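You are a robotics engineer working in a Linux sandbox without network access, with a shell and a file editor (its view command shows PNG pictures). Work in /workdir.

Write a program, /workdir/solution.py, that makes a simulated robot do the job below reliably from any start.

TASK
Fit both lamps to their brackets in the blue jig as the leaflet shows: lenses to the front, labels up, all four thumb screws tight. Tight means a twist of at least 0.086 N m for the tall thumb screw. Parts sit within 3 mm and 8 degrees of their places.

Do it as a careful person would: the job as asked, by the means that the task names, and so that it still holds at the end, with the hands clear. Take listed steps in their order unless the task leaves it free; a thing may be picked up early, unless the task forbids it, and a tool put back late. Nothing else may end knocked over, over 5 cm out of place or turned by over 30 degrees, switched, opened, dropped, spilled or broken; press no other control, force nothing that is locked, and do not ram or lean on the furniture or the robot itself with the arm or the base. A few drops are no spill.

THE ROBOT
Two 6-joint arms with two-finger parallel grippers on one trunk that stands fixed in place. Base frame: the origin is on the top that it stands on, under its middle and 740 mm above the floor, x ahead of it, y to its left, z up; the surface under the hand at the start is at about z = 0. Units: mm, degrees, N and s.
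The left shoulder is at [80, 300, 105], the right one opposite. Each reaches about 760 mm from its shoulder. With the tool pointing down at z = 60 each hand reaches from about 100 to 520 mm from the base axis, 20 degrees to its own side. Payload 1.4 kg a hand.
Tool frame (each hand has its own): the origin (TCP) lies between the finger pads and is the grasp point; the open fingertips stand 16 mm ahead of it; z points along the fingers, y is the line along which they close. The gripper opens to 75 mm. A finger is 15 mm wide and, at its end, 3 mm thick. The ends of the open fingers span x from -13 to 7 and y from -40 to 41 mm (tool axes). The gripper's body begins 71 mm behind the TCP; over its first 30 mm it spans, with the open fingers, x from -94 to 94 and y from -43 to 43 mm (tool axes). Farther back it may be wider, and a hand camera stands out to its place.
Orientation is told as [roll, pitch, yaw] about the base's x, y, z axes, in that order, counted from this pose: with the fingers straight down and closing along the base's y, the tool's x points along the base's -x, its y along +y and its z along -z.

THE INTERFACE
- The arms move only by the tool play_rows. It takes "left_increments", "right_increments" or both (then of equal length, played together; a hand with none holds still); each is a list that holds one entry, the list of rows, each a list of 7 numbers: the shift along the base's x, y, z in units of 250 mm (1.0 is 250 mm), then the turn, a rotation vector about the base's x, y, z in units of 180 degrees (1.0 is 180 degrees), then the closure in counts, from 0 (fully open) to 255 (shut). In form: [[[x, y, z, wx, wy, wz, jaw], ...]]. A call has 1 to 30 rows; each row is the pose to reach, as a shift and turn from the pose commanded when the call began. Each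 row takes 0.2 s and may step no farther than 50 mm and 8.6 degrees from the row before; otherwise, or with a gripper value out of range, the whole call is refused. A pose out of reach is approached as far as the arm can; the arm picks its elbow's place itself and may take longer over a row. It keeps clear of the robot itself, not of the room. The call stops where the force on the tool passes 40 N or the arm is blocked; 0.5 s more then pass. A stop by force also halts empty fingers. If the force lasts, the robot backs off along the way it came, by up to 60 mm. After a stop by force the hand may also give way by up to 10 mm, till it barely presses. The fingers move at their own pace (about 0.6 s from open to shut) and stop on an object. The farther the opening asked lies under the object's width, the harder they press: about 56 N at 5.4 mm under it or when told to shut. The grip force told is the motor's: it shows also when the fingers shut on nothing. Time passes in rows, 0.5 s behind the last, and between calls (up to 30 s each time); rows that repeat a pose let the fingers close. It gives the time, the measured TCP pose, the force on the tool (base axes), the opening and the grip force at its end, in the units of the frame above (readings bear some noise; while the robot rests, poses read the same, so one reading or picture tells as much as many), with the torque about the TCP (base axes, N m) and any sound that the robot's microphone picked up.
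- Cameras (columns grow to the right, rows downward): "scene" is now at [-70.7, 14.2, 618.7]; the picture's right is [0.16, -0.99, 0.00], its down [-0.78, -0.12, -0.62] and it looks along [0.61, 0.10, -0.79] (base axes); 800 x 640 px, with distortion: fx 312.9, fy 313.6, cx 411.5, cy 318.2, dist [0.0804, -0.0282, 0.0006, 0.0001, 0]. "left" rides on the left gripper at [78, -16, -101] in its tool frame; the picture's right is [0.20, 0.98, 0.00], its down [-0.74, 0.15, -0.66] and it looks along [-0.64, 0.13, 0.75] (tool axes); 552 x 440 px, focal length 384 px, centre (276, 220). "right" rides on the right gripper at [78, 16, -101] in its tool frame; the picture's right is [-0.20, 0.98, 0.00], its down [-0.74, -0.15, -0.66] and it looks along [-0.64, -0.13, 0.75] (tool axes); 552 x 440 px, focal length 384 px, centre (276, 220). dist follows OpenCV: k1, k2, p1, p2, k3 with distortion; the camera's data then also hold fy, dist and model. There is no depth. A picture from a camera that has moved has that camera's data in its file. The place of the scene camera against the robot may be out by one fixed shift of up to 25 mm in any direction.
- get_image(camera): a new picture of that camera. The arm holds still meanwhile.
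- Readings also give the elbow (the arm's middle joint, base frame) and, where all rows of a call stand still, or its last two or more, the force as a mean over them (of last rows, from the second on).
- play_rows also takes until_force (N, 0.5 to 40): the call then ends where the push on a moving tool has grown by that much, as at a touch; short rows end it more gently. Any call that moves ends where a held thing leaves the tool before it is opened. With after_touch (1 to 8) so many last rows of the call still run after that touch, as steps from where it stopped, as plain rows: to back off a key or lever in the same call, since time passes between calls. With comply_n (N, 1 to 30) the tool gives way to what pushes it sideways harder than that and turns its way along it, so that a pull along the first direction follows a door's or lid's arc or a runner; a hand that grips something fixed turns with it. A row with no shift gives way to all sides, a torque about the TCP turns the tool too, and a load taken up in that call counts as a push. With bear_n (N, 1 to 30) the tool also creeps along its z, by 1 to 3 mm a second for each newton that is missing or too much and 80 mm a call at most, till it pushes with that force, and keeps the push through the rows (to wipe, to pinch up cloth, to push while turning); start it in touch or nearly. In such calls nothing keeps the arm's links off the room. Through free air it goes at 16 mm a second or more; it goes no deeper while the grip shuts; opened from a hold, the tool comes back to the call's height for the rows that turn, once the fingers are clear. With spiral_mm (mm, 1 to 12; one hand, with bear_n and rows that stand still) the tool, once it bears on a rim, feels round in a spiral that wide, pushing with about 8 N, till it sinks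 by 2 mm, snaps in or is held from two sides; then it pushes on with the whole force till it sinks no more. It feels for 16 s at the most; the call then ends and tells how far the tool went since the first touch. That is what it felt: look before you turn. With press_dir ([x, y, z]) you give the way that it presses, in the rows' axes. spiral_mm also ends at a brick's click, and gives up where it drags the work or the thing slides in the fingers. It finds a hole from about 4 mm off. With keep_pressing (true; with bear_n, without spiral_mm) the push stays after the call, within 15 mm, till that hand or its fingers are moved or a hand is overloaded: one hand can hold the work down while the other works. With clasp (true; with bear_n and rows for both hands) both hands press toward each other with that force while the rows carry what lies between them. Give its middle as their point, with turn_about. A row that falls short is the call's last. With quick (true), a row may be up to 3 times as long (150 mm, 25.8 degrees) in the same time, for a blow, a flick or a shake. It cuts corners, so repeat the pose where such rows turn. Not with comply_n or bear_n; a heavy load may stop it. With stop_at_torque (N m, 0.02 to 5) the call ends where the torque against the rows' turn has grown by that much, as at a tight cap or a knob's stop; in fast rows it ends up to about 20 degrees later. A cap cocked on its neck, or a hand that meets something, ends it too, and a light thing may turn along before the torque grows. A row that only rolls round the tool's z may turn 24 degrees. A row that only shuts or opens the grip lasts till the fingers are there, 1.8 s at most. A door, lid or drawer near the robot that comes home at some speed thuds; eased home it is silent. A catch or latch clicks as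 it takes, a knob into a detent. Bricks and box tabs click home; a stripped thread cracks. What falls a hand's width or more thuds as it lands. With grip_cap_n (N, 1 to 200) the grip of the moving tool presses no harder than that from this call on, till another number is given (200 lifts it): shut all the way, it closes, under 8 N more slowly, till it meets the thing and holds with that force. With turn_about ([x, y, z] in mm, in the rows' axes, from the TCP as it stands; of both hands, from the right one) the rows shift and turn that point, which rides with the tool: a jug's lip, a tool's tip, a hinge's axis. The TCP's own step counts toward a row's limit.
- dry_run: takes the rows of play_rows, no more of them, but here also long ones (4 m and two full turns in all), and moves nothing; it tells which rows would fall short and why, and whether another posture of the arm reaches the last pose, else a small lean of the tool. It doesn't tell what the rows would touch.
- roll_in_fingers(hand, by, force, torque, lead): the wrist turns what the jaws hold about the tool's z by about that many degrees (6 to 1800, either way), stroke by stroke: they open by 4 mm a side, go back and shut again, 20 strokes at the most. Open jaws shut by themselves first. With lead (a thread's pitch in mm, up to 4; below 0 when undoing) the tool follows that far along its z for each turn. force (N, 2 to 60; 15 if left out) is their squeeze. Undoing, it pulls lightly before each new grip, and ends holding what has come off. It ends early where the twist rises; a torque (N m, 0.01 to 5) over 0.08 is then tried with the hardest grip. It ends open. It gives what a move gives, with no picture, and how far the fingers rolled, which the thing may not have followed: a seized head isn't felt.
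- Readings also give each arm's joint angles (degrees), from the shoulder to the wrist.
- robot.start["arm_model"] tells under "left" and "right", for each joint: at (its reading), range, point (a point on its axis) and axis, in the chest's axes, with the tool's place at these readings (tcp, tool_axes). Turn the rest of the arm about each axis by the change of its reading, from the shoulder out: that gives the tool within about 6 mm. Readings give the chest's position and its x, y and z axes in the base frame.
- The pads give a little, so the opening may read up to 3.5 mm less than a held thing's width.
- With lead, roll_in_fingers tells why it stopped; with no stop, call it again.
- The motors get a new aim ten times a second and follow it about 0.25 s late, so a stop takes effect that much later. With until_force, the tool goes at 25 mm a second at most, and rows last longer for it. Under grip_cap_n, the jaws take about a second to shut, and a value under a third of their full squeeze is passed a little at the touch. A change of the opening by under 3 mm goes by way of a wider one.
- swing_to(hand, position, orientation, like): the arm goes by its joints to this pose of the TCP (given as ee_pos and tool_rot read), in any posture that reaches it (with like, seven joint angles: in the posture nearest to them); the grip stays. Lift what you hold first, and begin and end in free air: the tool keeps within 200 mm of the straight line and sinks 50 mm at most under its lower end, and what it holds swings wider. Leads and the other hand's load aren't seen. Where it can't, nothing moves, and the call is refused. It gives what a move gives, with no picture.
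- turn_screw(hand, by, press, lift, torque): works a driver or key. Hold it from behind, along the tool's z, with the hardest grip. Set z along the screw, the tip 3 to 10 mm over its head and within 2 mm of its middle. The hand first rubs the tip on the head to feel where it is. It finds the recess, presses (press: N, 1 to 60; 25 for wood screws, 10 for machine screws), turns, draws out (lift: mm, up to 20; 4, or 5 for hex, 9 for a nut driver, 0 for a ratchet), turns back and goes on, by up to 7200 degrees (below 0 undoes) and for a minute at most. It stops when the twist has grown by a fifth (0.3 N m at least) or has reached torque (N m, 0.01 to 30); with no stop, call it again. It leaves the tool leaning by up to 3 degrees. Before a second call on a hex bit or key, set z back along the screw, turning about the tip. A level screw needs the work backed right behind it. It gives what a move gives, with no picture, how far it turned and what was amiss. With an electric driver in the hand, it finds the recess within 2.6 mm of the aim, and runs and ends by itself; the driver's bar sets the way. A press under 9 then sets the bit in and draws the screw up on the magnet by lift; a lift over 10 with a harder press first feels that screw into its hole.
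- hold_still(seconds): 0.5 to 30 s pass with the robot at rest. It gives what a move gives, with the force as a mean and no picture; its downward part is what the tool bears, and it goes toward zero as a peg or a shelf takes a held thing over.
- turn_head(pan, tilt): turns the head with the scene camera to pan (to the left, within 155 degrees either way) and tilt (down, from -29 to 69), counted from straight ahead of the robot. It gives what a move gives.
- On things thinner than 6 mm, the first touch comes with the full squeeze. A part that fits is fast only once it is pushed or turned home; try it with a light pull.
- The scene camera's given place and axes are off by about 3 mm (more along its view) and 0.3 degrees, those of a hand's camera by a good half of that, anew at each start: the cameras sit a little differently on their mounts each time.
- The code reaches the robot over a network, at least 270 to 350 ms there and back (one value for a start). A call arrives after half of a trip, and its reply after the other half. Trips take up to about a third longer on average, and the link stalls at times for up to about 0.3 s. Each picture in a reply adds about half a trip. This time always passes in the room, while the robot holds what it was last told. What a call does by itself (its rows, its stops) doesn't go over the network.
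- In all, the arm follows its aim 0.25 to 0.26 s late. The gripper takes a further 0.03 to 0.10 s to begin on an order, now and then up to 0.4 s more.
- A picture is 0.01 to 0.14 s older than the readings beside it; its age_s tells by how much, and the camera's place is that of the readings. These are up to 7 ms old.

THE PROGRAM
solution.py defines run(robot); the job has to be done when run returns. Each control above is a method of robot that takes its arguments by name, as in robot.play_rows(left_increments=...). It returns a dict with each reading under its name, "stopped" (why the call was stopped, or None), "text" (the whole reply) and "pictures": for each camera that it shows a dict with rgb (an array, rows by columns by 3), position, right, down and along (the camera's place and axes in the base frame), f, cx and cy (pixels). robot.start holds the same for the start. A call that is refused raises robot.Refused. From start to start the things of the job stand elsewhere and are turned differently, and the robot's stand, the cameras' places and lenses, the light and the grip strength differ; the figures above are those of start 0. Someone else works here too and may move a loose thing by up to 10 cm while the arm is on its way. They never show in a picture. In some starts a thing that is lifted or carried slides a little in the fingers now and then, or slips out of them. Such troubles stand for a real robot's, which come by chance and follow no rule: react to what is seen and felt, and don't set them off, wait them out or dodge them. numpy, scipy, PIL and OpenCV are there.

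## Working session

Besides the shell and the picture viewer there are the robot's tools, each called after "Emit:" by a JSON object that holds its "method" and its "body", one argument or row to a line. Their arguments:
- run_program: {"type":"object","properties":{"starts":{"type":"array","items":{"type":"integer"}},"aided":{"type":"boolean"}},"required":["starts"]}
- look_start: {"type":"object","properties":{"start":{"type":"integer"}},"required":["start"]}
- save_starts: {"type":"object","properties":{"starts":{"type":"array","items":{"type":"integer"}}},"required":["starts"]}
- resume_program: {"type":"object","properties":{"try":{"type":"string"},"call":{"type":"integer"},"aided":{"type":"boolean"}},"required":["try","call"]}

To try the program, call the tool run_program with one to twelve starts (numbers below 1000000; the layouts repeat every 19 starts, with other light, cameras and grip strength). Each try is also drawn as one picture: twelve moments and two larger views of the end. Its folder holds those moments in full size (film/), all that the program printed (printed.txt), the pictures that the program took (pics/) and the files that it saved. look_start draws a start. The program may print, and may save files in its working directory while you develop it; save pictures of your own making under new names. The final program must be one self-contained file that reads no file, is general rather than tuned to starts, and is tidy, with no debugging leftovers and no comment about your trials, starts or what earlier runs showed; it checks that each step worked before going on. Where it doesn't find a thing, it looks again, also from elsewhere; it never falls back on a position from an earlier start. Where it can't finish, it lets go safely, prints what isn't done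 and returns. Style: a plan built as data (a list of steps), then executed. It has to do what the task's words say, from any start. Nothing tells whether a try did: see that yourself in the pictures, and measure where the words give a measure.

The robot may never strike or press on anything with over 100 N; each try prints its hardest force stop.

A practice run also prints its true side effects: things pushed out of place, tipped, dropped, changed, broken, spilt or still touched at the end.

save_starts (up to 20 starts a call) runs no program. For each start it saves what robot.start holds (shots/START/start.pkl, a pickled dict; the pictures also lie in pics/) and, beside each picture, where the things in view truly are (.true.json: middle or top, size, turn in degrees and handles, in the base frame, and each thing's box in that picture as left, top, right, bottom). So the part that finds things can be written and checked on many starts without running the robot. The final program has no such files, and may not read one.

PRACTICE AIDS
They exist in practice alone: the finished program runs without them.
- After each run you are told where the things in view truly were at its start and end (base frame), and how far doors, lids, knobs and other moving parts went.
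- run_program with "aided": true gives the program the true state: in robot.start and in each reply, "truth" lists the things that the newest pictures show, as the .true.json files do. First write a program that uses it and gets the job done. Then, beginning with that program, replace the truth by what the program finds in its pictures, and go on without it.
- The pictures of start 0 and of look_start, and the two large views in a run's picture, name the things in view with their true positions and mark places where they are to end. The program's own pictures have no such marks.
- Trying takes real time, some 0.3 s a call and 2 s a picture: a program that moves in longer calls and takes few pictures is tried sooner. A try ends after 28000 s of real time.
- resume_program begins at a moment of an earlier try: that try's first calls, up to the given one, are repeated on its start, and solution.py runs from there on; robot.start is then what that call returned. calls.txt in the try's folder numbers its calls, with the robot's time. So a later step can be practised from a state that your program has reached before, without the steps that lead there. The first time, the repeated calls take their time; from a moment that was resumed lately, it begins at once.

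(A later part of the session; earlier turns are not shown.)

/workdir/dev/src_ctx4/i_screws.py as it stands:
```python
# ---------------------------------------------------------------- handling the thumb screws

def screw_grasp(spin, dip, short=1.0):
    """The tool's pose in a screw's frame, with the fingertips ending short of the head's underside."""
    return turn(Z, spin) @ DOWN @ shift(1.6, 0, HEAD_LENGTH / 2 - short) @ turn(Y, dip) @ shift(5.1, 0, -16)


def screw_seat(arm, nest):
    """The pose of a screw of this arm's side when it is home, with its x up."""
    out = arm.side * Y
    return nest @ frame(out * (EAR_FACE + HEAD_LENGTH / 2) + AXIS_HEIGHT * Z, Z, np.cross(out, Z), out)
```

```bash
cd /workdir; cat src/i_screws.py src/j_plan.py
```

```text
# ---------------------------------------------------------------- handling the thumb screws

DIP = 30.0  # by how much the fingers lean against a screw's axis
LOWER_TIP = np.array([-5.1, 0, 16])  # the corner of the fingertips that lies deepest along a screw
PITCH = 0.7
TIGHT = 0.086  # N m


def screw_grasp(spin, short=1.0):
    """The tool's pose in a screw's frame, with the fingertips ending short of the head's underside."""
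    return turn(Z, spin) @ DOWN @ shift(1.6, 0, HEAD_LENGTH / 2 - short) @ turn(Y, DIP) @ shift(-LOWER_TIP)


def screw_seat(arm, nest):
    """The pose of a screw of this arm's side when it is home, with its x up."""
    out = arm.side * Y
    return nest @ frame(out * (EAR_FACE + HEAD_LENGTH / 2) + AXIS_HEIGHT * Z, Z, np.cross(out, Z), out)


def choose_screw_grasp(cell, arm, screw):
    """The best way for an arm to hold a screw that stands upright."""
    grasps = [screw_grasp(spin) for spin in range(0, 360, 15)]
    options = [(0, [shift(rise * Z) @ screw.pose @ grasp for rise in (-10, 55)], grasp) for grasp in grasps]
    return cell.choose(arm, options, but=screw)


def can_take(cell, arm, screw):
    try:
        tool = screw.pose @ choose_screw_grasp(cell, arm, screw)
    except OutOfReach:
        return False
    return cell.room(arm, arm.posture(tool, exact=False), cell.obstacles(screw), whole=False) > 8


def see_screw_held(cell, arm):
    """Refine where the head lies between the fingers; the camera looks along the screw."""
    screw, tool = arm.load, arm.pose
    fit = cell.sight(arm.look(), SCREW, tool @ screw.pose, [3, 0.5, 1.0], 0.1, but=screw, axes=tool @ screw.pose)
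    if not holds(arm, SCREW) or fit.share < 0.6:
        raise Trouble("the screw is no longer in the fingers as it was")
    screw.pose = screw.pose @ shift((inv(tool @ screw.pose) @ fit.place)[:3, 3] * [1, 1, 0])


def pick_screw(cell, arm, screw):
    """Take a screw that stands in the holder or on the table; the fingertips feel for the surface first."""
    for _ in range(4):
        before, grasp = screw.pose, choose_screw_grasp(cell, arm, screw)
        cell.travel(arm, arm.posture(shift(55 * Z) @ screw.pose @ grasp))
        if not seek(cell, arm.look(), screw):
            raise Trouble("the screw is not where it was seen")
        screw.pose = shift(screw.pose[:3, 3])
        if norm((screw.pose - before)[:2, 3]) > 20:
            continue
        arm.open_to(38)
        arm.settle(shift(16 * Z) @ screw.pose @ grasp, tolerance=2, tries=2)
        if see_standing(cell, arm.look(), screw, 2):
            break
    else:
        raise Trouble("the screw does not stay in one place")
    clear = (1 if in_holder(screw) else 1 + SHANK_LENGTH) * Z
    tool = shift(clear) @ arm.feel_down(shift(screw.pose[:3, 3] - clear) @ grasp, LOWER_TIP)
    arm.settle(tool, tolerance=1.0)
    close_on(cell, arm, screw, inv(screw_grasp(0)))
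    arm.ease(shift(12 * Z) @ arm.pose, pace=3)
    arm.move(shift(25 * Z) @ arm.pose)
    see_screw_held(cell, arm)


def meeting_place(cell):
    """A screw, stood where the table is clear and both arms can hold it."""
    boxes, places = cell.obstacles(), []
    for x, y in product(range(140, 240, 15), range(-120, 121, 20)):
        beyond = [np.abs(apply(to_box, [x, y, 5]) - (low + high) / 2) - (high - low) / 2 for to_box, low, high in boxes]
        free = min(norm(np.maximum(each, 0)) for each in beyond)
        places.append((min(free, 70) - 0.1 * abs(y) - 0.1 * abs(x - 190), x, y))
    for _, x, y in sorted(places, reverse=True):
        screw = Thing(SCREW, shift(x, y, SHANK_LENGTH + HEAD_LENGTH / 2))
        if all(can_take(cell, arm, screw) for arm in cell.arms.values()):
            return screw
    raise OutOfReach("there is no place that both hands reach")


def stand_screw(cell, arm):
    """Stand the held screw on its shank for the other hand."""
    screw, place = arm.load, meeting_place(cell)
    tool = place.pose @ choose_screw_grasp(cell, arm, place)
    cell.travel(arm, arm.posture(shift(55 * Z) @ tool))
    arm.settle(shift(8 * Z) @ tool, tolerance=2, tries=2)
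    tool = arm.feel_down(tool, apply(screw.pose, -place.pose[2, 3] * Z))
    arm.ease(shift(0.5 * Z) @ tool)
    stood = shift(*(arm.pose @ screw.pose)[:2, 3], place.pose[2, 3])
    arm.open_to(38)
    arm.load, screw.pose = None, stood
    cell.things.append(screw)
    arm.move(shift(20 * Z) @ arm.pose, shift(55 * Z) @ arm.pose, pace=7)


def fetch_screw(cell, arm):
    """Get a screw into this hand, by way of the other one if none is in its reach."""
    other = cell.other(arm)
    screws = sorted(cell.loose(SCREW), key=lambda screw: (in_holder(screw), -screw.pose[1, 3]))
    screw = other.load or next((screw for screw in screws if can_take(cell, arm, screw)), None)
    if screw is None:
        screw = next((screw for screw in screws if can_take(cell, other, screw)), None)
        if screw is None:
            raise Trouble("no screw is in sight and in reach")
        cell.park(arm)
        pick_screw(cell, other, screw)
    if other.load:
        stand_screw(cell, other)
    cell.park(other)
    pick_screw(cell, arm, screw)


def press_lamp(cell, arm, number):
    """Press a lamp down into its nest with the shut fingers."""
    top = apply(cell.nest(number, arm), [-6, 6 * arm.side, AXIS_HEIGHT + LAMP_HALF_HEIGHT])
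    options = []
    for roll, dip in product(range(-40, 50, 10), (32, 40, 48)):
        tool = shift(top) @ from_side(arm, roll, dip) @ shift(-5, 0, -16)
        options.append((-0.1 * abs(roll) - 0.2 * abs(dip - 44), [shift(-8 * Z) @ tool, shift(35 * Z) @ tool], tool))
    tool = cell.choose(arm, options)
    arm.open_to(0)
    cell.travel(arm, arm.posture(shift(35 * Z) @ tool))
    arm.settle(shift(7 * Z) @ tool, tolerance=2, tries=2)
    arm.ease(shift(-3 * Z) @ tool, pace=2, push=-12 * Z)
    if norm((arm.pose - tool)[:3, 3] * [0.5, 0.5, 1]) > 7:
        raise Trouble(f"the {arm.hand} hand does not rest on the lamp")


def grip_lamp(cell, arm, number):
    """Hold a lamp by its front and back and press it down, so that it cannot turn along with its screw."""
    tip = cell.nest(number, arm) @ shift(2.7, 7 * arm.side, AXIS_HEIGHT + 10)
    tools = [(dip, tip @ from_side(arm, 0, dip) @ shift(-16 * Z)) for dip in range(28, 54, 4)]
    tool = cell.choose(arm, [(-0.2 * abs(dip - 42), [tool, backed(tool, 45)], tool) for dip, tool in tools])
    arm.open_to(72)
    arm.settle(backed(tool, 45), tolerance=3, tries=2)
    arm.settle(tool, tolerance=1.2, tries=2)
    arm.open_to(0)
    if abs(arm.opening - LAMP_DEPTH) > 6:
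        raise Trouble(f"the {arm.hand} hand did not close on the lamp")
    arm.play(arm.shaken(arm.joints, push=-7 * Z))


class Screwing:
    """One hand's work on one screw. Its place is told by how far out from home it is, and by the hand's spin."""

    def __init__(self, cell, arm, number):
        self.cell, self.arm, self.number = cell, arm, number
        self.seat, self.in_hand = screw_seat(arm, cell.nest(number, arm)), inv(screw_grasp(0))
        self.spins, self.idle_twist = self.free_spins(), 0.0
        self.sweep = self.spins[0] - self.spins[-1]

    def tool(self, spin, out, aside=(0, 0)):
        return self.seat @ shift(*aside, out) @ turn(Z, spin) @ inv(self.in_hand)

    def place(self):
        """Where the hand has the head, in the seat's frame."""
        return (inv(self.seat) @ self.arm.pose @ self.in_hand)[:3, 3]

    def free_spins(self):
        """The longest stroke that the arm can make about the screw, in the sense that tightens it."""
        boxes, runs, last = self.cell.obstacles(), [], None
        for spin in np.arange(75, -76, -7.5):
            postures = [self.arm.posture(self.tool(spin, out)) for out in (0, 12)]
            if any(q is None for q in postures) or self.cell.room(self.arm, postures[0], boxes, whole=False) < 8:
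                last = None
                continue
            if last is None or np.abs(postures[0] - last).max() > 20:
                runs.append([])
            runs[-1].append(spin)
            last = postures[0]
        spins = max(runs, key=len, default=[])
        if len(spins) < 5:
            raise OutOfReach(f"the {self.arm.hand} hand has no room to turn the screw")
        return sorted(sorted(spins, key=abs)[:12], reverse=True)

    def approach(self):
        arm, self.in_hand = self.arm, self.arm.load.pose
        self.cell.travel(arm, arm.posture(self.tool(np.median(self.spins), 45), exact=False))

    def start_thread(self, aside):
        """Push the screw through the ear and begin to turn it; tells whether it then withstands a light pull."""
        arm, spin = self.arm, np.median(self.spins)
        arm.settle(self.tool(spin, 14), tolerance=2, tries=2)
        self.seat = screw_seat(arm, see_nest(self.cell, arm, arm.look(), self.number))
        arm.settle(self.tool(spin, 11, aside), tolerance=0.7)
        arm.ease(self.tool(spin, 1.5, aside), pace=1.0)
        arm.ease(self.tool(spin - 20, 1.5, aside), pace=20)
        arm.ease(self.tool(spin - 20, 13, aside), pace=3)
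        return self.place()[2] < 10.5

    def stroke(self, out, grip, gauge):
        """Take a fresh grip on the head and turn it on; with gauge, end so that the twist can be read."""
        arm, joints, path = self.arm, self.arm.joints, []
        for spin in self.spins[::-1]:
            joints = arm.chain.solve(self.tool(spin, out), joints, 3, LEANING)[0]
            path.append(joints)
        here = heading(inv(self.seat) @ arm.pose @ self.in_hand)
        back = arm.led([q for q, spin in zip(path, self.spins[::-1]) if spin > here])
        forth = arm.led(path[-2::-1], path[-1]) + (arm.shaken(path[0]) if gauge else [])
        arm.play([arm.command] + back + back[-1:] + forth, [32] * (1 + len(back)) + [grip] * (1 + len(forth)))
        if not holds(arm, SCREW):
            raise Trouble("the fingers lost the screw's head")

    def twist(self):
        """The torque with which the screw resists, in N m."""
        arm = self.arm
        force, torque = (np.array(arm.reply[f"{arm.hand}_{name}"]) for name in ("wrist_force", "ft_torque"))
        lever = (arm.pose - arm.pose @ self.in_hand)[:3, 3] / 1000
        return (torque + np.cross(lever, force)) @ self.seat[:3, 2]

    def run_in(self):
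        """Turn the screw most of the way in with a light grip, noting what the twist reads while it runs free."""
        self.arm.move(self.tool(np.median(self.spins) - 20, 4))
        idle = []
        for count in range(int(1300 / self.sweep)):
            self.stroke(3.3 - PITCH * count * self.sweep / 360, 17.5, gauge=0 < count < 4)
            idle += [self.twist()] if 0 < count < 4 else []
        self.idle_twist = np.mean(idle)

    def tighten(self):
        """Turn on with the full grip till two strokes in a row end with about twice the twist that is asked."""
        last = 0.0
        for _ in range(int(2000 / self.sweep)):
            self.stroke(0.7, 0, gauge=True)
            twist = self.twist() - self.idle_twist
            if min(twist, last) > 1.4 * TIGHT and twist + last > 4 * TIGHT:
                return
            last = twist
        raise Trouble("the screw does not get tight")


def back_off(arm):
    """Draw the hand back along its fingers, which first let go of whatever is not their load."""
    if arm.load is None and 5 < arm.opening < 60:
        arm.play([arm.braced(arm.joints)] * 2)
        arm.open_to(arm.opening + 20)
    arm.ease(backed(arm.pose, 16), pace=4)
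    arm.move(backed(arm.pose, 30))


def fit_screw(cell, hand, number):
    """Put a screw through an ear into the lamp and tighten it, while the other hand holds the lamp."""
    arm = cell.arms[hand]
    helper, work = cell.other(arm), Screwing(cell, arm, number)
    if not arm.load:
        fetch_screw(cell, arm)
    work.approach()
    press_lamp(cell, helper, number)
    if not any(work.start_thread(aside) for aside in [(0, 0), (1, 0), (-1.2, 0), (0, 1.2), (0, -1.2), (2.2, 0)]):
        raise Trouble("the screw does not take in its thread")
    screw, arm.load = arm.load, None
    screw.pose, screw.fitted = work.seat, True
    cell.things.append(screw)
    work.run_in()
    back_off(helper)
    grip_lamp(cell, helper, number)
    work.tighten()
    for each in (arm, helper):
        back_off(each)
        each.open_to(75)


# ---------------------------------------------------------------- the plan

FRONT, REAR = 0, 1
ATTEMPTS = 5


def clear_hands(cell):
    for arm in cell.arms.values():
        cell.park(arm)


PLAN = [
    ("find the jig", get_ready, ()),
    ("calibrate the arms on the jig", calibrate, ()),
    ("put a bracket into the rear nest", seat_part, (BRACKET, REAR)),
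    ("put a bracket into the front nest", seat_part, (BRACKET, FRONT)),
    ("put a lamp into the rear bracket", seat_part, (LAMP, REAR)),
    ("put a lamp into the front bracket", seat_part, (LAMP, FRONT)),
    ("fit and tighten the rear lamp's left screw", fit_screw, ("left", REAR)),
    ("fit and tighten the front lamp's left screw", fit_screw, ("left", FRONT)),
    ("fit and tighten the rear lamp's right screw", fit_screw, ("right", REAR)),
    ("fit and tighten the front lamp's right screw", fit_screw, ("right", FRONT)),
    ("take the hands away", clear_hands, ()),
]


def regroup(cell):
    """After a mishap, draw the hands back and look over the table anew."""
    for arm in cell.arms.values():
        if arm.load and not holds(arm, arm.load.shape):
            arm.load = None
        if arm.pose[2, 3] < 160:
            back_off(arm)
        if not arm.load:
            arm.open_to(75)
    if cell.jig is not None:
        survey(cell)


def carry_out(cell, title, step, arguments):
    """Attempt one step of the plan until it works; tells whether it did."""
    for attempt in range(ATTEMPTS):
        try:
            if attempt:
                regroup(cell)
            step(cell, *arguments)
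            return True
        except (Trouble, cell.robot.Refused) as trouble:
            print(f"Could not {title}: {trouble}.")
    return False


def run(robot):
    cell = Cell(robot)
    for number, entry in enumerate(PLAN):
        if not carry_out(cell, *entry):
            print("Not done: " + "; ".join(title for title, _, _ in PLAN[number:]) + ".")
            return
    print("Both lamps are fitted and all four screws are tight.")
```

```bash
cd /workdir; cat src/b_vision.py src/e_find.py
```

```text
# ---------------------------------------------------------------- fitting solid models to pictures

def box(x0, x1, y0, y1, z0, z1):
    return np.array([[x, y, z] for x in (x0, x1) for y in (y0, y1) for z in (z0, z1)], float)


def flat(outline, axis, at):
    return np.insert(np.array(outline, float), axis, at, 1)


def prism(outline, axis, low, high):
    return np.vstack([flat(outline, axis, low), flat(outline, axis, high)])


def circle(radius, corners=24):
    angle = np.arange(corners) * 2 * np.pi / corners
    return radius * np.column_stack([np.cos(angle), np.sin(angle)])


def oblong(a, b):
    return np.array([[a, b], [-a, b], [-a, -b], [a, -b]], float)


def rounded(a, b, radius):
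    arc = circle(radius, 16)
    return np.vstack([np.roll(arc, -4 * k, 0)[:5] + corner for k, corner in enumerate(oblong(a - radius, b - radius))])


def dotted(solid, spacing):
    """Points about spacing apart all over the faces of a box."""
    low, high = solid.min(0), solid.max(0)
    axes = [np.linspace(a, b, int((b - a) / spacing) + 2) for a, b in zip(low, high)]
    points = np.stack(np.meshgrid(*axes), -1).reshape(-1, 3)
    return points[((points == low) | (points == high)).any(1)]


def both_sides(*solids):
    return [solid * [1, side, 1] for side in (1, -1) for solid in solids]


class Shape:
    """Convex solids of one tone ("blue" or "dark"), and bright marks given as (outline, normal)."""

    def __init__(self, tone, solids, marks=()):
        self.tone, self.solids, self.marks, self.planes = tone, solids, marks, []
        self.corners = np.vstack(solids + [outline for outline, _ in marks])
        edges, first = [], 0
        for solid in solids:
            hull = ConvexHull(solid)
            normals = hull.equations[:, :3]
            self.planes.append(np.unique(hull.equations.round(5), axis=0))
            for i, (triangle, neighbours) in enumerate(zip(hull.simplices, hull.neighbors)):
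                for k, j in enumerate(neighbours):
                    if j > i and normals[i] @ normals[j] < 0.9999:
                        edges.append(np.r_[np.delete(triangle, k) + first, 0, normals[i], normals[j]])
            first += len(solid)
        for outline, normal in marks:
            for i in range(len(outline)):
                inward = unit(outline.mean(0) - (outline[i] + outline[i - 1]) / 2)
                edges.append(np.r_[first + i, first + (i - 1) % len(outline), 1, normal, inward])
            first += len(outline)
        edges = np.array(edges)
        self.ends, self.is_mark = edges[:, :2].astype(int), edges[:, 2] > 0
        self.face_a, self.face_b = edges[:, 3:6], edges[:, 6:]

    def hides(self, eye, points):
        """Which points lie behind one of the solids, seen from the eye."""
        ways, hidden = unit(eye - points), np.zeros(len(points), bool)
        for planes in self.planes:
            rate = ways @ planes[:, :3].T
            cut = -(points @ planes[:, :3].T + planes[:, 3] + 0.05) / np.where(np.abs(rate) < 1e-9, 1e-9, rate)
            enter = np.maximum(np.where(rate < 0, cut, -1e9).max(1), 0)
            leave = np.minimum(np.where(rate >= 0, cut, 1e9).min(1), norm(eye - points, axis=1))
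            hidden |= leave - enter > 0.4
        return hidden

    def edge_points(self, eye, spacing):
        """Visible points on edges: edge numbers, places along them, and which of them lie on a solid's rim."""
        a, b = self.corners[self.ends.T]
        front_a, front_b = ((eye - a) * self.face_a).sum(1) > 0, ((eye - a) * self.face_b).sum(1) > 0
        rim = (front_a != front_b) & ~self.is_mark
        crease = front_a & ((self.face_a * self.face_b).sum(1) < 0.85) & (self.tone == "blue")
        facing = (unit(eye - a) * self.face_a).sum(1) > 0.3
        chosen = np.flatnonzero(np.where(self.is_mark, facing, rim | crease))
        counts = np.maximum(1, np.round(norm(b - a, axis=1)[chosen] / spacing)).astype(int)
        edge = np.repeat(chosen, counts)
        along = np.concatenate([(np.arange(n) + 0.5) / n for n in counts])[:, None]
        seen = self.is_mark[edge] | ~self.hides(eye, a[edge] + along * (b - a)[edge])
        return edge[seen], along[seen], rim[edge[seen]]


class View:
    """A picture as a pinhole camera would take it, with the camera's reported pose."""

    def __init__(self, picture):
        self.rgb = picture["rgb"]
        self.pose = frame(picture["position"], picture["right"], picture["down"], picture["along"])
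        self.focal = np.array([picture["f"], picture.get("fy", picture["f"])], float)
        self.centre = np.array([picture["cx"], picture["cy"]], float)
        if picture.get("dist") is not None:
            matrix = np.array([[self.focal[0], 0, self.centre[0]], [0, self.focal[1], self.centre[1]], [0, 0, 1]])
            self.rgb = cv2.undistort(self.rgb, matrix, np.array(picture["dist"], float))
        self.smooth = cv2.GaussianBlur(self.rgb.astype(np.float32), (0, 0), 0.8)
        red, green, blue = np.moveaxis(self.smooth, 2, 0)
        self.blueness = (blue - (red + green) / 2) / (red + green + blue + 30)
        self.brightness = np.log(self.smooth.mean(2) + 25)
        self.blocked = np.zeros(self.rgb.shape[:2], bool)

    def pixels(self, points):
        return points[..., :2] / np.maximum(points[..., 2:], 1.0) * self.focal + self.centre

    def rays(self, pixels):
        pixels = np.asarray(pixels, float)
        return unit(np.concatenate([(pixels - self.centre) / self.focal, np.ones(pixels.shape[:-1] + (1,))], -1))

    def cover(self, solids, pose, grow=0):
        """The pixels covered by solids at this pose in the camera's frame."""
        mask = np.zeros(self.rgb.shape[:2], np.uint8)
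        for solid in solids:
            points = apply(pose, solid)
            points = points[points[:, 2] > 10]
            if len(points) > 2:
                outline = cv2.convexHull((np.clip(self.pixels(points), -3000, 3000) * 8).astype(np.int32))
                cv2.fillConvexPoly(mask, outline, 1, shift=3)
        return (cv2.dilate(mask, np.ones((2 * grow + 1,) * 2, np.uint8)) if grow else mask) > 0


def sample(image, pixels):
    pixels = pixels.astype(np.float32)
    return cv2.remap(image, pixels[..., 0], pixels[..., 1], cv2.INTER_LINEAR, borderMode=cv2.BORDER_REPLICATE)


class Edges:
    """A shape's edges as they should appear at a pose, and the picture's edges found across each of them."""

    def __init__(self, view, shape, pose, reach, others=()):
        eye = inv(pose)[:3, 3]
        edge, along, rim = shape.edge_points(eye, min(max(norm(eye), 100), 400) / 100)
        a, b = shape.corners[shape.ends[edge].T]
        points, mark = a + along * (b - a), shape.is_mark[edge]
        across = unit(np.cross(b - a, eye - points))
        bright_side = shape.face_b[edge] + shape.face_a[edge] * ~mark[:, None]
        across *= np.sign((across * bright_side).sum(1, keepdims=True))
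        pixels = view.pixels(apply(pose, points))
        tangent = unit(view.pixels(apply(pose, points + 0.01 * unit(b - a))) - pixels)
        normal = tangent[:, ::-1] * [1, -1]
        normal *= np.sign(((view.pixels(apply(pose, points + 0.01 * across)) - pixels) * normal).sum(1, keepdims=True))
        size = np.array(view.rgb.shape[1::-1])
        inside = (apply(pose, points)[:, 2] > 10) & (pixels > 3).all(1) & (pixels < size - 4).all(1)
        at, beside = (np.clip(p, 0, size - 1).round().astype(int) for p in (pixels, pixels + 2.5 * normal))
        outline = rim & ~view.cover(shape.solids, pose)[beside[:, 1], beside[:, 0]]
        use = inside & ~view.blocked[at[:, 1], at[:, 0]] & (outline | mark | (shape.tone == "blue"))
        for other, where in others:
            to_other = inv(where) @ pose
            use[use] = ~other.hides(apply(to_other, eye), apply(to_other, points[use] + across[use]))
            if other.tone == "dark" == shape.tone:
                use &= mark | ~view.cover(other.solids, where)[beside[:, 1], beside[:, 0]]
        self.view, self.edge, self.along = view, edge[use], along[use]
        self.points, self.pixels, self.normal = points[use], pixels[use], normal[use]
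        self.signed = (outline | mark)[use]
        if use.any():
            self._search(shape.tone, reach)

    def _search(self, tone, reach):
        steps = np.arange(-np.ceil(reach) - 2, np.ceil(reach) + 2.1, 0.5)
        line = self.pixels[:, None] + self.normal[:, None] * steps[:, None]
        colour, level = sample(self.view.smooth, line), sample(self.view.brightness, line)
        slope = norm(colour[:, 2:] - colour[:, :-2], axis=2)
        before, here, after = slope[:, 1:-3], slope[:, 2:-2], slope[:, 3:-1]
        peak = (here >= before) & (here > after)
        self.offsets = steps[3:-3] + 0.25 * peak * (before - after) / np.minimum(before - 2 * here + after, -1e-6)
        if tone == "blue":
            blue = sample(self.view.blueness, line)
            contrast = (blue[:, :-6] - blue[:, 6:]) / 0.12
            contrast = np.where(self.signed[:, None], contrast, here / 12 * (blue[:, 3:-3] > 0.12))
        else:
            contrast = (level[:, 6:] - level[:, :-6]) / 0.25
        self.strength = peak * np.clip(contrast, 0, 1) ** 2

    def match(self, pose, width):
        """Each point's distance from its edge in pixels, its weight, and the distance's slopes by a nudge."""
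        points = apply(pose, self.points)
        moved = ((self.view.pixels(points) - self.pixels) * self.normal).sum(1)
        errors = moved[:, None] - self.offsets
        belief = self.strength * np.exp(-0.5 * (errors / width) ** 2)
        total = belief.sum(1)
        rate = self.normal * self.view.focal / points[:, 2:]
        rate = np.column_stack([rate, -(rate * points[:, :2]).sum(1) / points[:, 2]])
        slopes = np.column_stack([rate, np.radians(np.cross(points - pose[:3, 3], rate))])
        return (belief * errors).sum(1) / (total + 1e-9), total / (total + 0.15), slopes


class Fit:
    """A shape's pose in the camera's frame, drawn from a guess onto the picture's edges.

    doubt is the guess's covariance; reach is how many pixels it may be off; others are (shape, pose) in the way.
    """

    def __init__(self, view, shape, guess, doubt, reach=8.0, others=()):
        self.pose, self.support, self.share, self.information = guess, 0.0, 0.0, np.zeros((6, 6))
        prior, width = inv(doubt), reach / 1.5
        for last in [False] * int(np.ceil(np.log(width / 0.8) / np.log(1.5)) + 1) + [True]:
            edges = Edges(view, shape, self.pose, 2.5 * width + 1, others)
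            if len(edges.points) < 10:
                self.support = self.share = 0.0
                return
            for _ in range(5):
                errors, weights, slopes = edges.match(self.pose, width)
                trust = weights / (4 * width ** 2)
                self.information = slopes.T @ (slopes * trust[:, None])
                pull = slopes.T @ (errors * trust) + prior @ gap(self.pose, guess)
                self.pose = nudged(self.pose, -np.linalg.solve(self.information + prior, pull))
            if last:
                self.support = weights[edges.signed].sum() / 0.87
                self.share = self.support / max(edges.signed.sum(), 1)
            width = max(width / 1.5, 0.8)


def spread(mm, degrees, axes=np.eye(4)):
    """The covariance of a pose from its likely shifts and turns along the given axes."""
    both = np.kron(np.eye(2), axes[:3, :3])
    return both @ np.diag(np.r_[np.ones(3) * mm, np.ones(3) * degrees] ** 2) @ both.T


def slide(view, shape, pose, likeness, reach):
    """Swing a pose about the camera till the shape covers what looks most like it."""
    mask = view.cover(shape.solids, pose)[::2, ::2]
    if not mask.any():
        return pose
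    r = int(reach) // 2
    score = cv2.copyMakeBorder((likeness * ~view.blocked)[::2, ::2].astype(np.float32), r, r, r, r, cv2.BORDER_CONSTANT)
    score = cv2.matchTemplate(score, mask.astype(np.float32), cv2.TM_CCORR)
    move = (np.array(np.unravel_index(score.argmax(), score.shape))[::-1] - r) * 2
    middle = np.argwhere(mask).mean(0)[::-1] * 2
    return turn(np.degrees(np.cross(view.rays(middle), view.rays(middle + move)))) @ pose


# ---------------------------------------------------------------- finding things that stand on the table

def darkness(view):
    """From 0 to 1, how much each pixel looks like a black part rather than the mat or the jig."""
    red, green, blue = np.moveaxis(view.smooth, 2, 0)
    level = view.smooth.mean(2)
    mat = (green > 1.08 * red) & (green > 1.03 * blue) & ~view.blocked
    ground = np.percentile(level[mat] if mat.sum() > 3000 else level[~view.blocked], 65)
    return np.clip((0.6 - level / ground) / 0.22, 0, 1) * (view.blueness < 0.12)


def blueness(view):
    return np.clip((view.blueness - 0.11) / 0.1, 0, 1)


def paleness(view):
    """1 where a pixel looks like paper, the wall or the screws' holder rather than the mat."""
    red, green, _ = np.moveaxis(view.smooth, 2, 0)
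    mat = (green > 1.15 * red) & ~view.blocked
    ground = np.median(red[mat]) if mat.any() else 60.0
    return ((red > 1.35 * ground) & (red > 0.88 * green)).astype(np.float32)


def on_level(view, pixels, height):
    """Where the rays through pixels meet a level plane."""
    rays, eye = view.rays(pixels) @ view.pose[:3, :3].T, view.pose[:3, 3]
    return eye + rays * (height - eye[2]) / np.minimum(rays[..., 2:], -1e-3)


def search(view, shape, likeness, stances, where):
    """Poses at which the shape's outline matches the picture, as (score, pose), the best first.

    stances are the poses to try, less their place on the table; where tells which places may be tried.
    """
    size = norm(np.ptp(shape.corners, axis=0))
    middle = (shape.corners.min(0) + shape.corners.max(0)) / 2
    height, to_camera = apply(stances[0], middle)[2], inv(view.pose)
    seeds = on_level(view, np.argwhere((likeness > 0.5) & ~view.blocked)[:, ::-1], height)
    seeds = seeds[where(seeds) & (norm(seeds - view.pose[:3, 3], axis=1) < 1100)]
    cells, which = np.unique((seeds[:, :2] // (size / 3)), axis=0, return_inverse=True)
    found = []
    for members in (seeds[which.ravel() == k] for k in range(len(cells))):
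        seed = members.mean(0)
        centre = apply(to_camera, seed)
        scale = view.focal[0] / centre[2]
        if len(members) < 0.004 * (size * scale) ** 2:
            continue
        zoom = 40 / (size * scale)
        corner = view.pixels(centre) - 40 / zoom
        warp = np.column_stack([np.eye(2), -corner]) * zoom
        patch, known = (cv2.warpAffine(cv2.blur(image.astype(np.float32), (int(1 / zoom) | 1,) * 2), warp, (80, 80))
                        for image in (likeness * ~view.blocked, ~view.blocked))
        patch += 0.4 * (1 - known)
        for stance in stances:
            pose = shift(seed - apply(stance, middle)) @ stance
            stencil = outline_stencil(view, shape, to_camera @ pose, corner + 12 / zoom, zoom)
            scores = cv2.matchTemplate(patch, stencil, cv2.TM_CCORR)
            move = np.array(np.unravel_index(scores.argmax(), scores.shape))[::-1] - 12
            pose = shift(on_level(view, view.pixels(centre) + move / zoom, height) - seed) @ pose
            found.append((float(scores.max()), pose))
    return sorted((entry for entry in found if where(entry[1][None, :3, 3])[0]), key=lambda entry: -entry[0])


def outline_stencil(view, shape, pose, corner, zoom):
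    """Weights that add up to 1 inside the shape's outline and to -1 in a band around it."""
    def drawn(solids):
        mask = np.zeros((112, 112), np.uint8)
        for solid in solids:
            points = np.clip((view.pixels(apply(pose, solid)) - corner) * zoom * 2 + 0.5, -999, 999)
            cv2.fillConvexPoly(mask, cv2.convexHull((points * 8).astype(np.int32)), 1, shift=3)
        return cv2.resize(mask.astype(np.float32), (56, 56), interpolation=cv2.INTER_AREA)

    eye = inv(pose)[:3, 3]
    whole = drawn(shape.solids)
    marks = drawn([outline for outline, normal in shape.marks if (eye - outline[0]) @ normal > 0])
    band = cv2.dilate(whole, cv2.getStructuringElement(cv2.MORPH_ELLIPSE, (9, 9))) - whole + 0.3 * marks
    inside = whole - marks
    return inside / max(inside.sum(), 1) - band / max(band.sum(), 1)


def apart(found, distance, least):
    """The best of the poses that lie near one another."""
    kept = []
    for score, pose in found:
        if score >= least and all(norm(pose[:2, 3] - other[:2, 3]) > distance for _, other in kept):
            kept.append((score, pose))
    return kept


def upright(height, headings):
    return [shift(0, 0, height) @ turn(Z, angle) for angle in headings]
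```

```bash
cd /workdir; cat src/f_cell.py src/g_survey.py
```

```text
# ---------------------------------------------------------------- what stands where, and getting about

LANES = np.arange(-600.0, 601.0, 40.0)  # strips of the table, by their y
GAZE = unit(np.array([0, -0.2, 1]))  # the way from a hand's camera to what shows just over the fingertips


def finger_points(opening):
    solids = finger_solids(opening)
    return np.vstack([solid[:4] + (solid[4:] - solid[:4]) * f for solid in solids for f in (0, 0.33, 0.67)])


class Thing:
    """A loose part. Its pose is in the base frame, or in the tool's frame while it is held."""

    def __init__(self, shape, pose):
        self.shape, self.pose, self.fitted = shape, pose, False


class Cell:
    """The robot and what it knows of its surroundings."""

    def __init__(self, robot):
        self.robot = robot
        self.arms = {hand: Arm(robot, hand) for hand in SIDE}
        self.left, self.right = self.arms["left"], self.arms["right"]
        self.jig, self.things, self.sockets, self.head_shift = None, [], [], np.zeros(3)
        self.backdrop = np.full(len(LANES), 1000.0)

    def other(self, arm):
        return self.right if arm is self.left else self.left

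    def loose(self, shape):
        return [thing for thing in self.things if thing.shape is shape and not thing.fitted]

    def nest(self, number, arm=None):
        """Where a nest is; given an arm, as that arm last saw it."""
        return arm.nests[number] if arm and number in arm.nests else self.jig @ shift(number * NEST_PITCH * X)

    def scenery(self, view, but=None):
        """The shapes that may hide another, posed in the camera's frame."""
        items = [(JIG, self.jig)] if but not in (JIG, NEST) else []
        items += [(thing.shape, thing.pose) for thing in self.things if thing is not but]
        items += [(arm.load.shape, arm.pose @ arm.load.pose) for arm in self.arms.values() if arm.load not in (None, but)]
        items = [(shape, inv(view.pose) @ pose) for shape, pose in items]
        return [(shape, pose) for shape, pose in items if pose[2, 3] > 20 and norm(pose[:3, 3]) < 500]

    def obstacles(self, but=None):
        """Boxes, as (pose, corners), around everything on the table."""
        boxes = [(self.jig, box(-50, 187, -55, 55, -NEST_TOP, 8 - NEST_TOP))]
        boxes += [(self.nest(k), solid) for k in (0, 1)
                  for solid in (box(-28, 34, -45, 45, -10, 9), box(-28, 34, -24, 24, -NEST_TOP, 29))]
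        boxes += [(thing.pose, thing.shape.corners) for thing in self.things if thing is not but]
        boxes += [(shift(*socket, 0), box(-45, 45, -45, 45, 0, HOLDER_TOP)) for socket in self.sockets]
        return [(inv(pose), corners.min(0), corners.max(0)) for pose, corners in boxes]

    def room(self, arm, joints, boxes, whole=True):
        """The least distance from the arm to the surroundings; whole takes in the fingers and their load."""
        tool, pivots, _ = arm.chain.unfold(joints)
        spine = np.vstack([pivots[2:5], apply(tool, [-44, 0, -170]), apply(tool, [-44, 0, -120])])
        links = np.vstack([np.linspace(a, b, 5) for a, b in zip(spine, spine[1:])])
        points = [arm.hull]
        if whole:
            points.append(finger_points(arm.opening))
            if arm.load:
                points.append(apply(arm.load.pose, dotted(arm.load.shape.corners, 25)))
        points = np.vstack([links, apply(tool, np.vstack(points))])
        distance = np.minimum(points[:, 2], (np.interp(points[:, 1], LANES, self.backdrop) - points[:, 0]) * 0.89
                              + points[:, 2] * 0.45)
        for to_box, low, high in boxes:
            beyond = np.abs(apply(to_box, points) - (low + high) / 2) - (high - low) / 2
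            distance = np.minimum(distance, norm(np.maximum(beyond, 0), axis=1) + np.minimum(beyond.max(1), 0))
        distance[:len(links)] -= 38
        return min(distance.min(), arm.elbow_room(joints) + 12)

    def travel(self, arm, goal):
        """Take an arm to these joint angles, over whatever lies between."""
        def raised(joints, height):
            pose = arm.chain.pose(joints)
            if pose[2, 3] >= height:
                return joints
            return arm.chain.solve(shift((height - pose[2, 3]) * Z) @ pose, joints, 4, LEANING)[0]

        def between(a, b):
            step = gap(arm.chain.pose(b), arm.chain.pose(a))
            count = int(max(norm(step[:3]) / 30, norm(step[3:]) / 7, np.abs(b - a).max() / 7)) + 1
            return np.linspace(a, b, count + 1)[1:] if np.abs(b - a).max() > 0.01 else np.empty((0, 6))

        boxes, start, options = self.obstacles(), arm.joints, []
        ends = [(arm.chain.pose(q)[:3, 3], self.room(arm, q, boxes)) for q in (start, goal)]
        for height in (0, 110, 150, 190, 230, 270):
            stops = [start, raised(start, height), raised(goal, height), goal]
            path = np.vstack([between(a, b) for a, b in zip(stops, stops[1:])] + [goal])
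            wanted = [min([30] + [room + 0.15 * norm(arm.chain.pose(q)[:3, 3] - end) for end, room in ends]) for q in path]
            options.append((min(self.room(arm, q, boxes) - need for q, need in zip(path, wanted)), path))
            if options[-1][0] > -2:
                break
        path = max(options, key=lambda option: option[0])[1]
        arm.play(arm.led(np.vstack([path, goal, goal])))

    def choose(self, arm, options, but=None):
        """Of (merit, poses, tag) options, the tag of the one that the arm reaches with the most room."""
        boxes, ranked = self.obstacles(but), []
        for merit, poses, tag in options:
            postures = [arm.posture(pose) for pose in poses]
            if all(q is not None for q in postures):
                room = min(self.room(arm, q, boxes, whole=False) for q in postures)
                ranked.append((merit + min(room, 20) + 3 * min(room - 6, 0) - 0.04 * abs(postures[0][5]), tag))
        if not ranked:
            raise OutOfReach(f"the {arm.hand} hand cannot reach there")
        return max(ranked, key=lambda entry: entry[0])[1]

    def look_at(self, arm, target, attitude, distance):
        """A hand's picture with the target just over the fingertips, from as near to this attitude as there is room."""
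        boxes, options = self.obstacles(), []
        changes = sorted(product((0, 30, -30, 60, -60), (0, 15, -15), (0, 30, 60, 90)),
                         key=lambda change: np.abs(change) @ [0.8, 1.2, 0.4])
        for yaw, pitch, rise in changes:
            pose = turn(Z, yaw) @ attitude @ turn(Y, pitch)
            pose[:3, 3] = target - pose[:3, :3] @ apply(arm.mount, (distance + rise) * GAZE)
            joints = arm.posture(pose, exact=False)
            centred = unit(apply(inv(arm.chain.pose(joints) @ arm.mount), target)) @ GAZE > 0.95
            options.append((min(self.room(arm, joints, boxes), 22) - 50 * (not centred), joints))
            if options[-1][0] >= 22:
                break
        self.travel(arm, max(options, key=lambda option: option[0])[1])
        return arm.look()

    def park(self, arm):
        goal = np.array([55 * arm.side * arm.chain.axes[0, 2], 5, 85, 65, 90, 0])
        if np.abs(goal - arm.joints).max() > 8:
            self.travel(arm, goal)

    # -------- seeing

    def head_view(self, pan=5.0):
        self.robot.turn_head(pan=pan, tilt=58.0)
        view = View(self.robot.get_image(camera="scene")["pictures"]["scene"])
        view.pose = shift(self.head_shift) @ view.pose
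        for arm in self.arms.values():
            tool, pivots, _ = arm.chain.unfold(arm.joints)
            spine = np.vstack([pivots[0] * [1, 1, 0], pivots[1:5], apply(tool, [-40, 0, -80]), tool[:3, 3]])
            ball = prism(circle(48, 8), 2, -40, 40)
            solids = [np.vstack([a + ball, b + ball]) for a, b in zip(spine, spine[1:])]
            view.blocked |= view.cover(solids + [spine[0] + box(-45, 50, -110, 110, 0, 10)], inv(view.pose))
        return view

    def sight(self, view, shape, pose, mm, degrees, but=None, axes=np.eye(4)):
        """Fit a shape near a pose in the base frame, which may be off by mm and degrees along the given axes."""
        to_camera = inv(view.pose)
        guess = to_camera @ pose
        reach = np.clip(1.5 * np.max(mm) * view.focal[0] / max(guess[2, 3], 80), 5, 18)
        fit = Fit(view, shape, guess, spread(mm, degrees, to_camera @ axes), reach, self.scenery(view, but or shape))
        fit.place = view.pose @ fit.pose
        return fit


# ---------------------------------------------------------------- surveying the table and calibrating the arms

STANCES = {BRACKET: upright(0, range(0, 180, 15)), LAMP: upright(LAMP_HALF_HEIGHT, range(0, 360, 20)),
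           SCREW: [shift(0, 0, HOLDER_TOP + HEAD_LENGTH / 2)]}


def on_table(points):
    return (points[:, 0] > 70) & (points[:, 0] < 640) & (np.abs(points[:, 1]) < 580)


def find_jig(cell, view):
    found = search(view, JIG, blueness(view), upright(NEST_TOP, range(-30, 31, 6)), on_table)
    if not found or found[0][0] < 0.6:
        raise Trouble("the jig is not in sight")
    cell.jig = found[0][1]


def find_backdrop(cell, view):
    """For each strip of the table, the x at which the leaflet or the wall begins."""
    xs = np.arange(cell.jig[0, 3] + 190, 800, 3.0)
    grid = np.stack(np.meshgrid(xs, LANES, [0.0]), -1)[:, :, 0]
    pale = sample(paleness(view), view.pixels(apply(inv(view.pose), grid))) > 0.5
    edge = np.where(pale.any(1), xs[pale.argmax(1)], xs[-1])
    cell.backdrop = np.minimum(np.minimum(np.r_[edge[1:], edge[-1]], np.r_[edge[0], edge[:-1]]), edge)


def on_its_level(view, pose):
    """A screw's pose, put down on the table if the white holder does not show around its head."""
    ring = view.pixels(apply(inv(view.pose), flat(circle(15) + pose[:2, 3], 2, HOLDER_TOP)))
    if sample(paleness(view), ring[None]).mean() > 0.25:
        return pose
    return shift(on_level(view, view.pixels(apply(inv(view.pose), pose[:3, 3])), SHANK_LENGTH + HEAD_LENGTH / 2))


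def in_holder(screw):
    return screw.pose[2, 3] > HOLDER_TOP + 0.5


def spot_things(cell, view, where, shapes=(LAMP, BRACKET, SCREW), least=0.5):
    """The loose things that a picture shows, the likeliest first."""
    def free(points):
        before_backdrop = points[:, 0] < np.interp(points[:, 1], LANES, cell.backdrop) + 25
        return on_table(points) & before_backdrop & where(points)

    likeness, blocked, things = darkness(view), view.blocked, []
    for thing in cell.things:
        if thing.fitted:
            view.blocked = view.blocked | view.cover(thing.shape.solids, inv(view.pose) @ thing.pose, 2)
    found = [(score, shape, pose) for shape in shapes
             for score, pose in apart(search(view, shape, likeness, STANCES[shape], free), 25, least)]
    taken = np.zeros_like(blocked)
    for score, shape, pose in sorted(found, key=lambda entry: -entry[0] + 0.15 * (entry[1] is SCREW)):
        mask = view.cover(shape.solids, inv(view.pose) @ pose)
        if (mask & taken).sum() < 0.3 * mask.sum():
            things.append(Thing(shape, on_its_level(view, pose) if shape is SCREW else pose))
            taken |= mask
    view.blocked = blocked
    return things


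def survey(cell, pan=5.0):
    """Look over the table with the head and list the loose things anew."""
    for arm in cell.arms.values():
        cell.park(arm)
    view = cell.head_view(pan)
    find_backdrop(cell, view)
    cell.things = [thing for thing in cell.things if thing.fitted] + spot_things(cell, view, on_table)
    cell.sockets += [screw.pose[:2, 3] for screw in cell.loose(SCREW) if in_holder(screw)
                     and all(norm(screw.pose[:2, 3] - socket) > 10 for socket in cell.sockets)]


def get_ready(cell):
    """Find the jig, clear the head's view and find how the hand cameras sit."""
    find_jig(cell, cell.head_view())
    for arm in cell.arms.values():
        arm.sync()
        arm.move(shift(-70, 0, 90) @ turn_in_place(arm.pose, Y, -15), pace=25)
        cell.park(arm)
        if arm.find_mount() < 0.6:
            raise Trouble(f"the {arm.hand} camera does not show its fingers well")
    survey(cell)


def turn_in_place(pose, axis, degrees):
    return nudged(pose, np.r_[0, 0, 0, axis * degrees])


def from_side(arm, roll, dip):
    """The tool's attitude for work on a screw of its own side: dipped below its axis and rolled about it."""
    toward = -arm.side * Y
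    return frame(np.zeros(3), -Z, np.cross(toward, -Z), toward) @ turn(Z, arm.side * roll) @ turn(Y, dip)


def calibrate(cell):
    """Look at the jig from several postures, and find from that each joint's offset and the jig's true place."""
    rough, sightings = cell.jig, []

    def unpack(values):
        return {"left": values[:6], "right": values[6:12]}, nudged(rough, np.r_[values[12:15], 0, 0, values[15]])

    def errors(values):
        offsets, jig = unpack(values)
        terms = [values / np.r_[[1.3] * 12, 20, 20, 1, 5]]
        for arm, joints, seen, weights in sightings:
            terms.append(weights @ gap(seen, inv(arm.chain.pose(joints + offsets[arm.hand]) @ arm.mount) @ jig))
        return np.concatenate(terms)

    values = np.zeros(16)
    for arm in cell.arms.values():
        stands = [(0, tool_pose(0 * X, (0, -20, -35 * arm.side)), 250), (1, tool_pose(0 * X, (0, -25, 0)), 215),
                  (1, from_side(arm, 40, 55), 215), (0, from_side(arm, -10, 52), 215),
                  (0, tool_pose(0 * X, (0, -5, 10 * arm.side)), 195)]
        for number, attitude, distance in stands:
            view = cell.look_at(arm, cell.nest(number)[:3, 3] + 8 * Z, attitude, distance)
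            guess = slide(view, JIG, inv(view.pose) @ cell.jig, blueness(view) - 0.4, 100)
            guesses = [shift(guess[:3, 3] * scale) @ guess for scale in (0, 0.05, -0.05)]
            fit = max((Fit(view, JIG, guess, spread(10, 3), 16) for guess in guesses), key=lambda f: f.support)
            if fit.share > 0.7:
                doubt = inv(fit.information + inv(spread(10, 3))) + spread(1.0, 0.25)
                sightings.append((arm, arm.read_joints, fit.pose, np.linalg.cholesky(inv(doubt)).T))
                values = least_squares(errors, values, loss="soft_l1", f_scale=2.0).x
                offsets, cell.jig = unpack(values)
                for each in cell.arms.values():
                    each.offsets = offsets[each.hand]
        cell.park(arm)
        if sum(sighting[0] is arm for sighting in sightings) < 3:
            raise Trouble(f"the {arm.hand} camera did not find the jig")
    view = cell.head_view()
    guess = slide(view, JIG, inv(view.pose) @ cell.jig, blueness(view) - 0.4, 24)
    guess = shift(guess[:3, 3]) @ shift(-(inv(view.pose) @ cell.jig)[:3, 3]) @ inv(view.pose) @ cell.jig
    cell.head_shift += cell.jig[:3, 3] - (view.pose @ Fit(view, JIG, guess, spread(12, 0.3), 4).pose)[:3, 3]
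    survey(cell)
```

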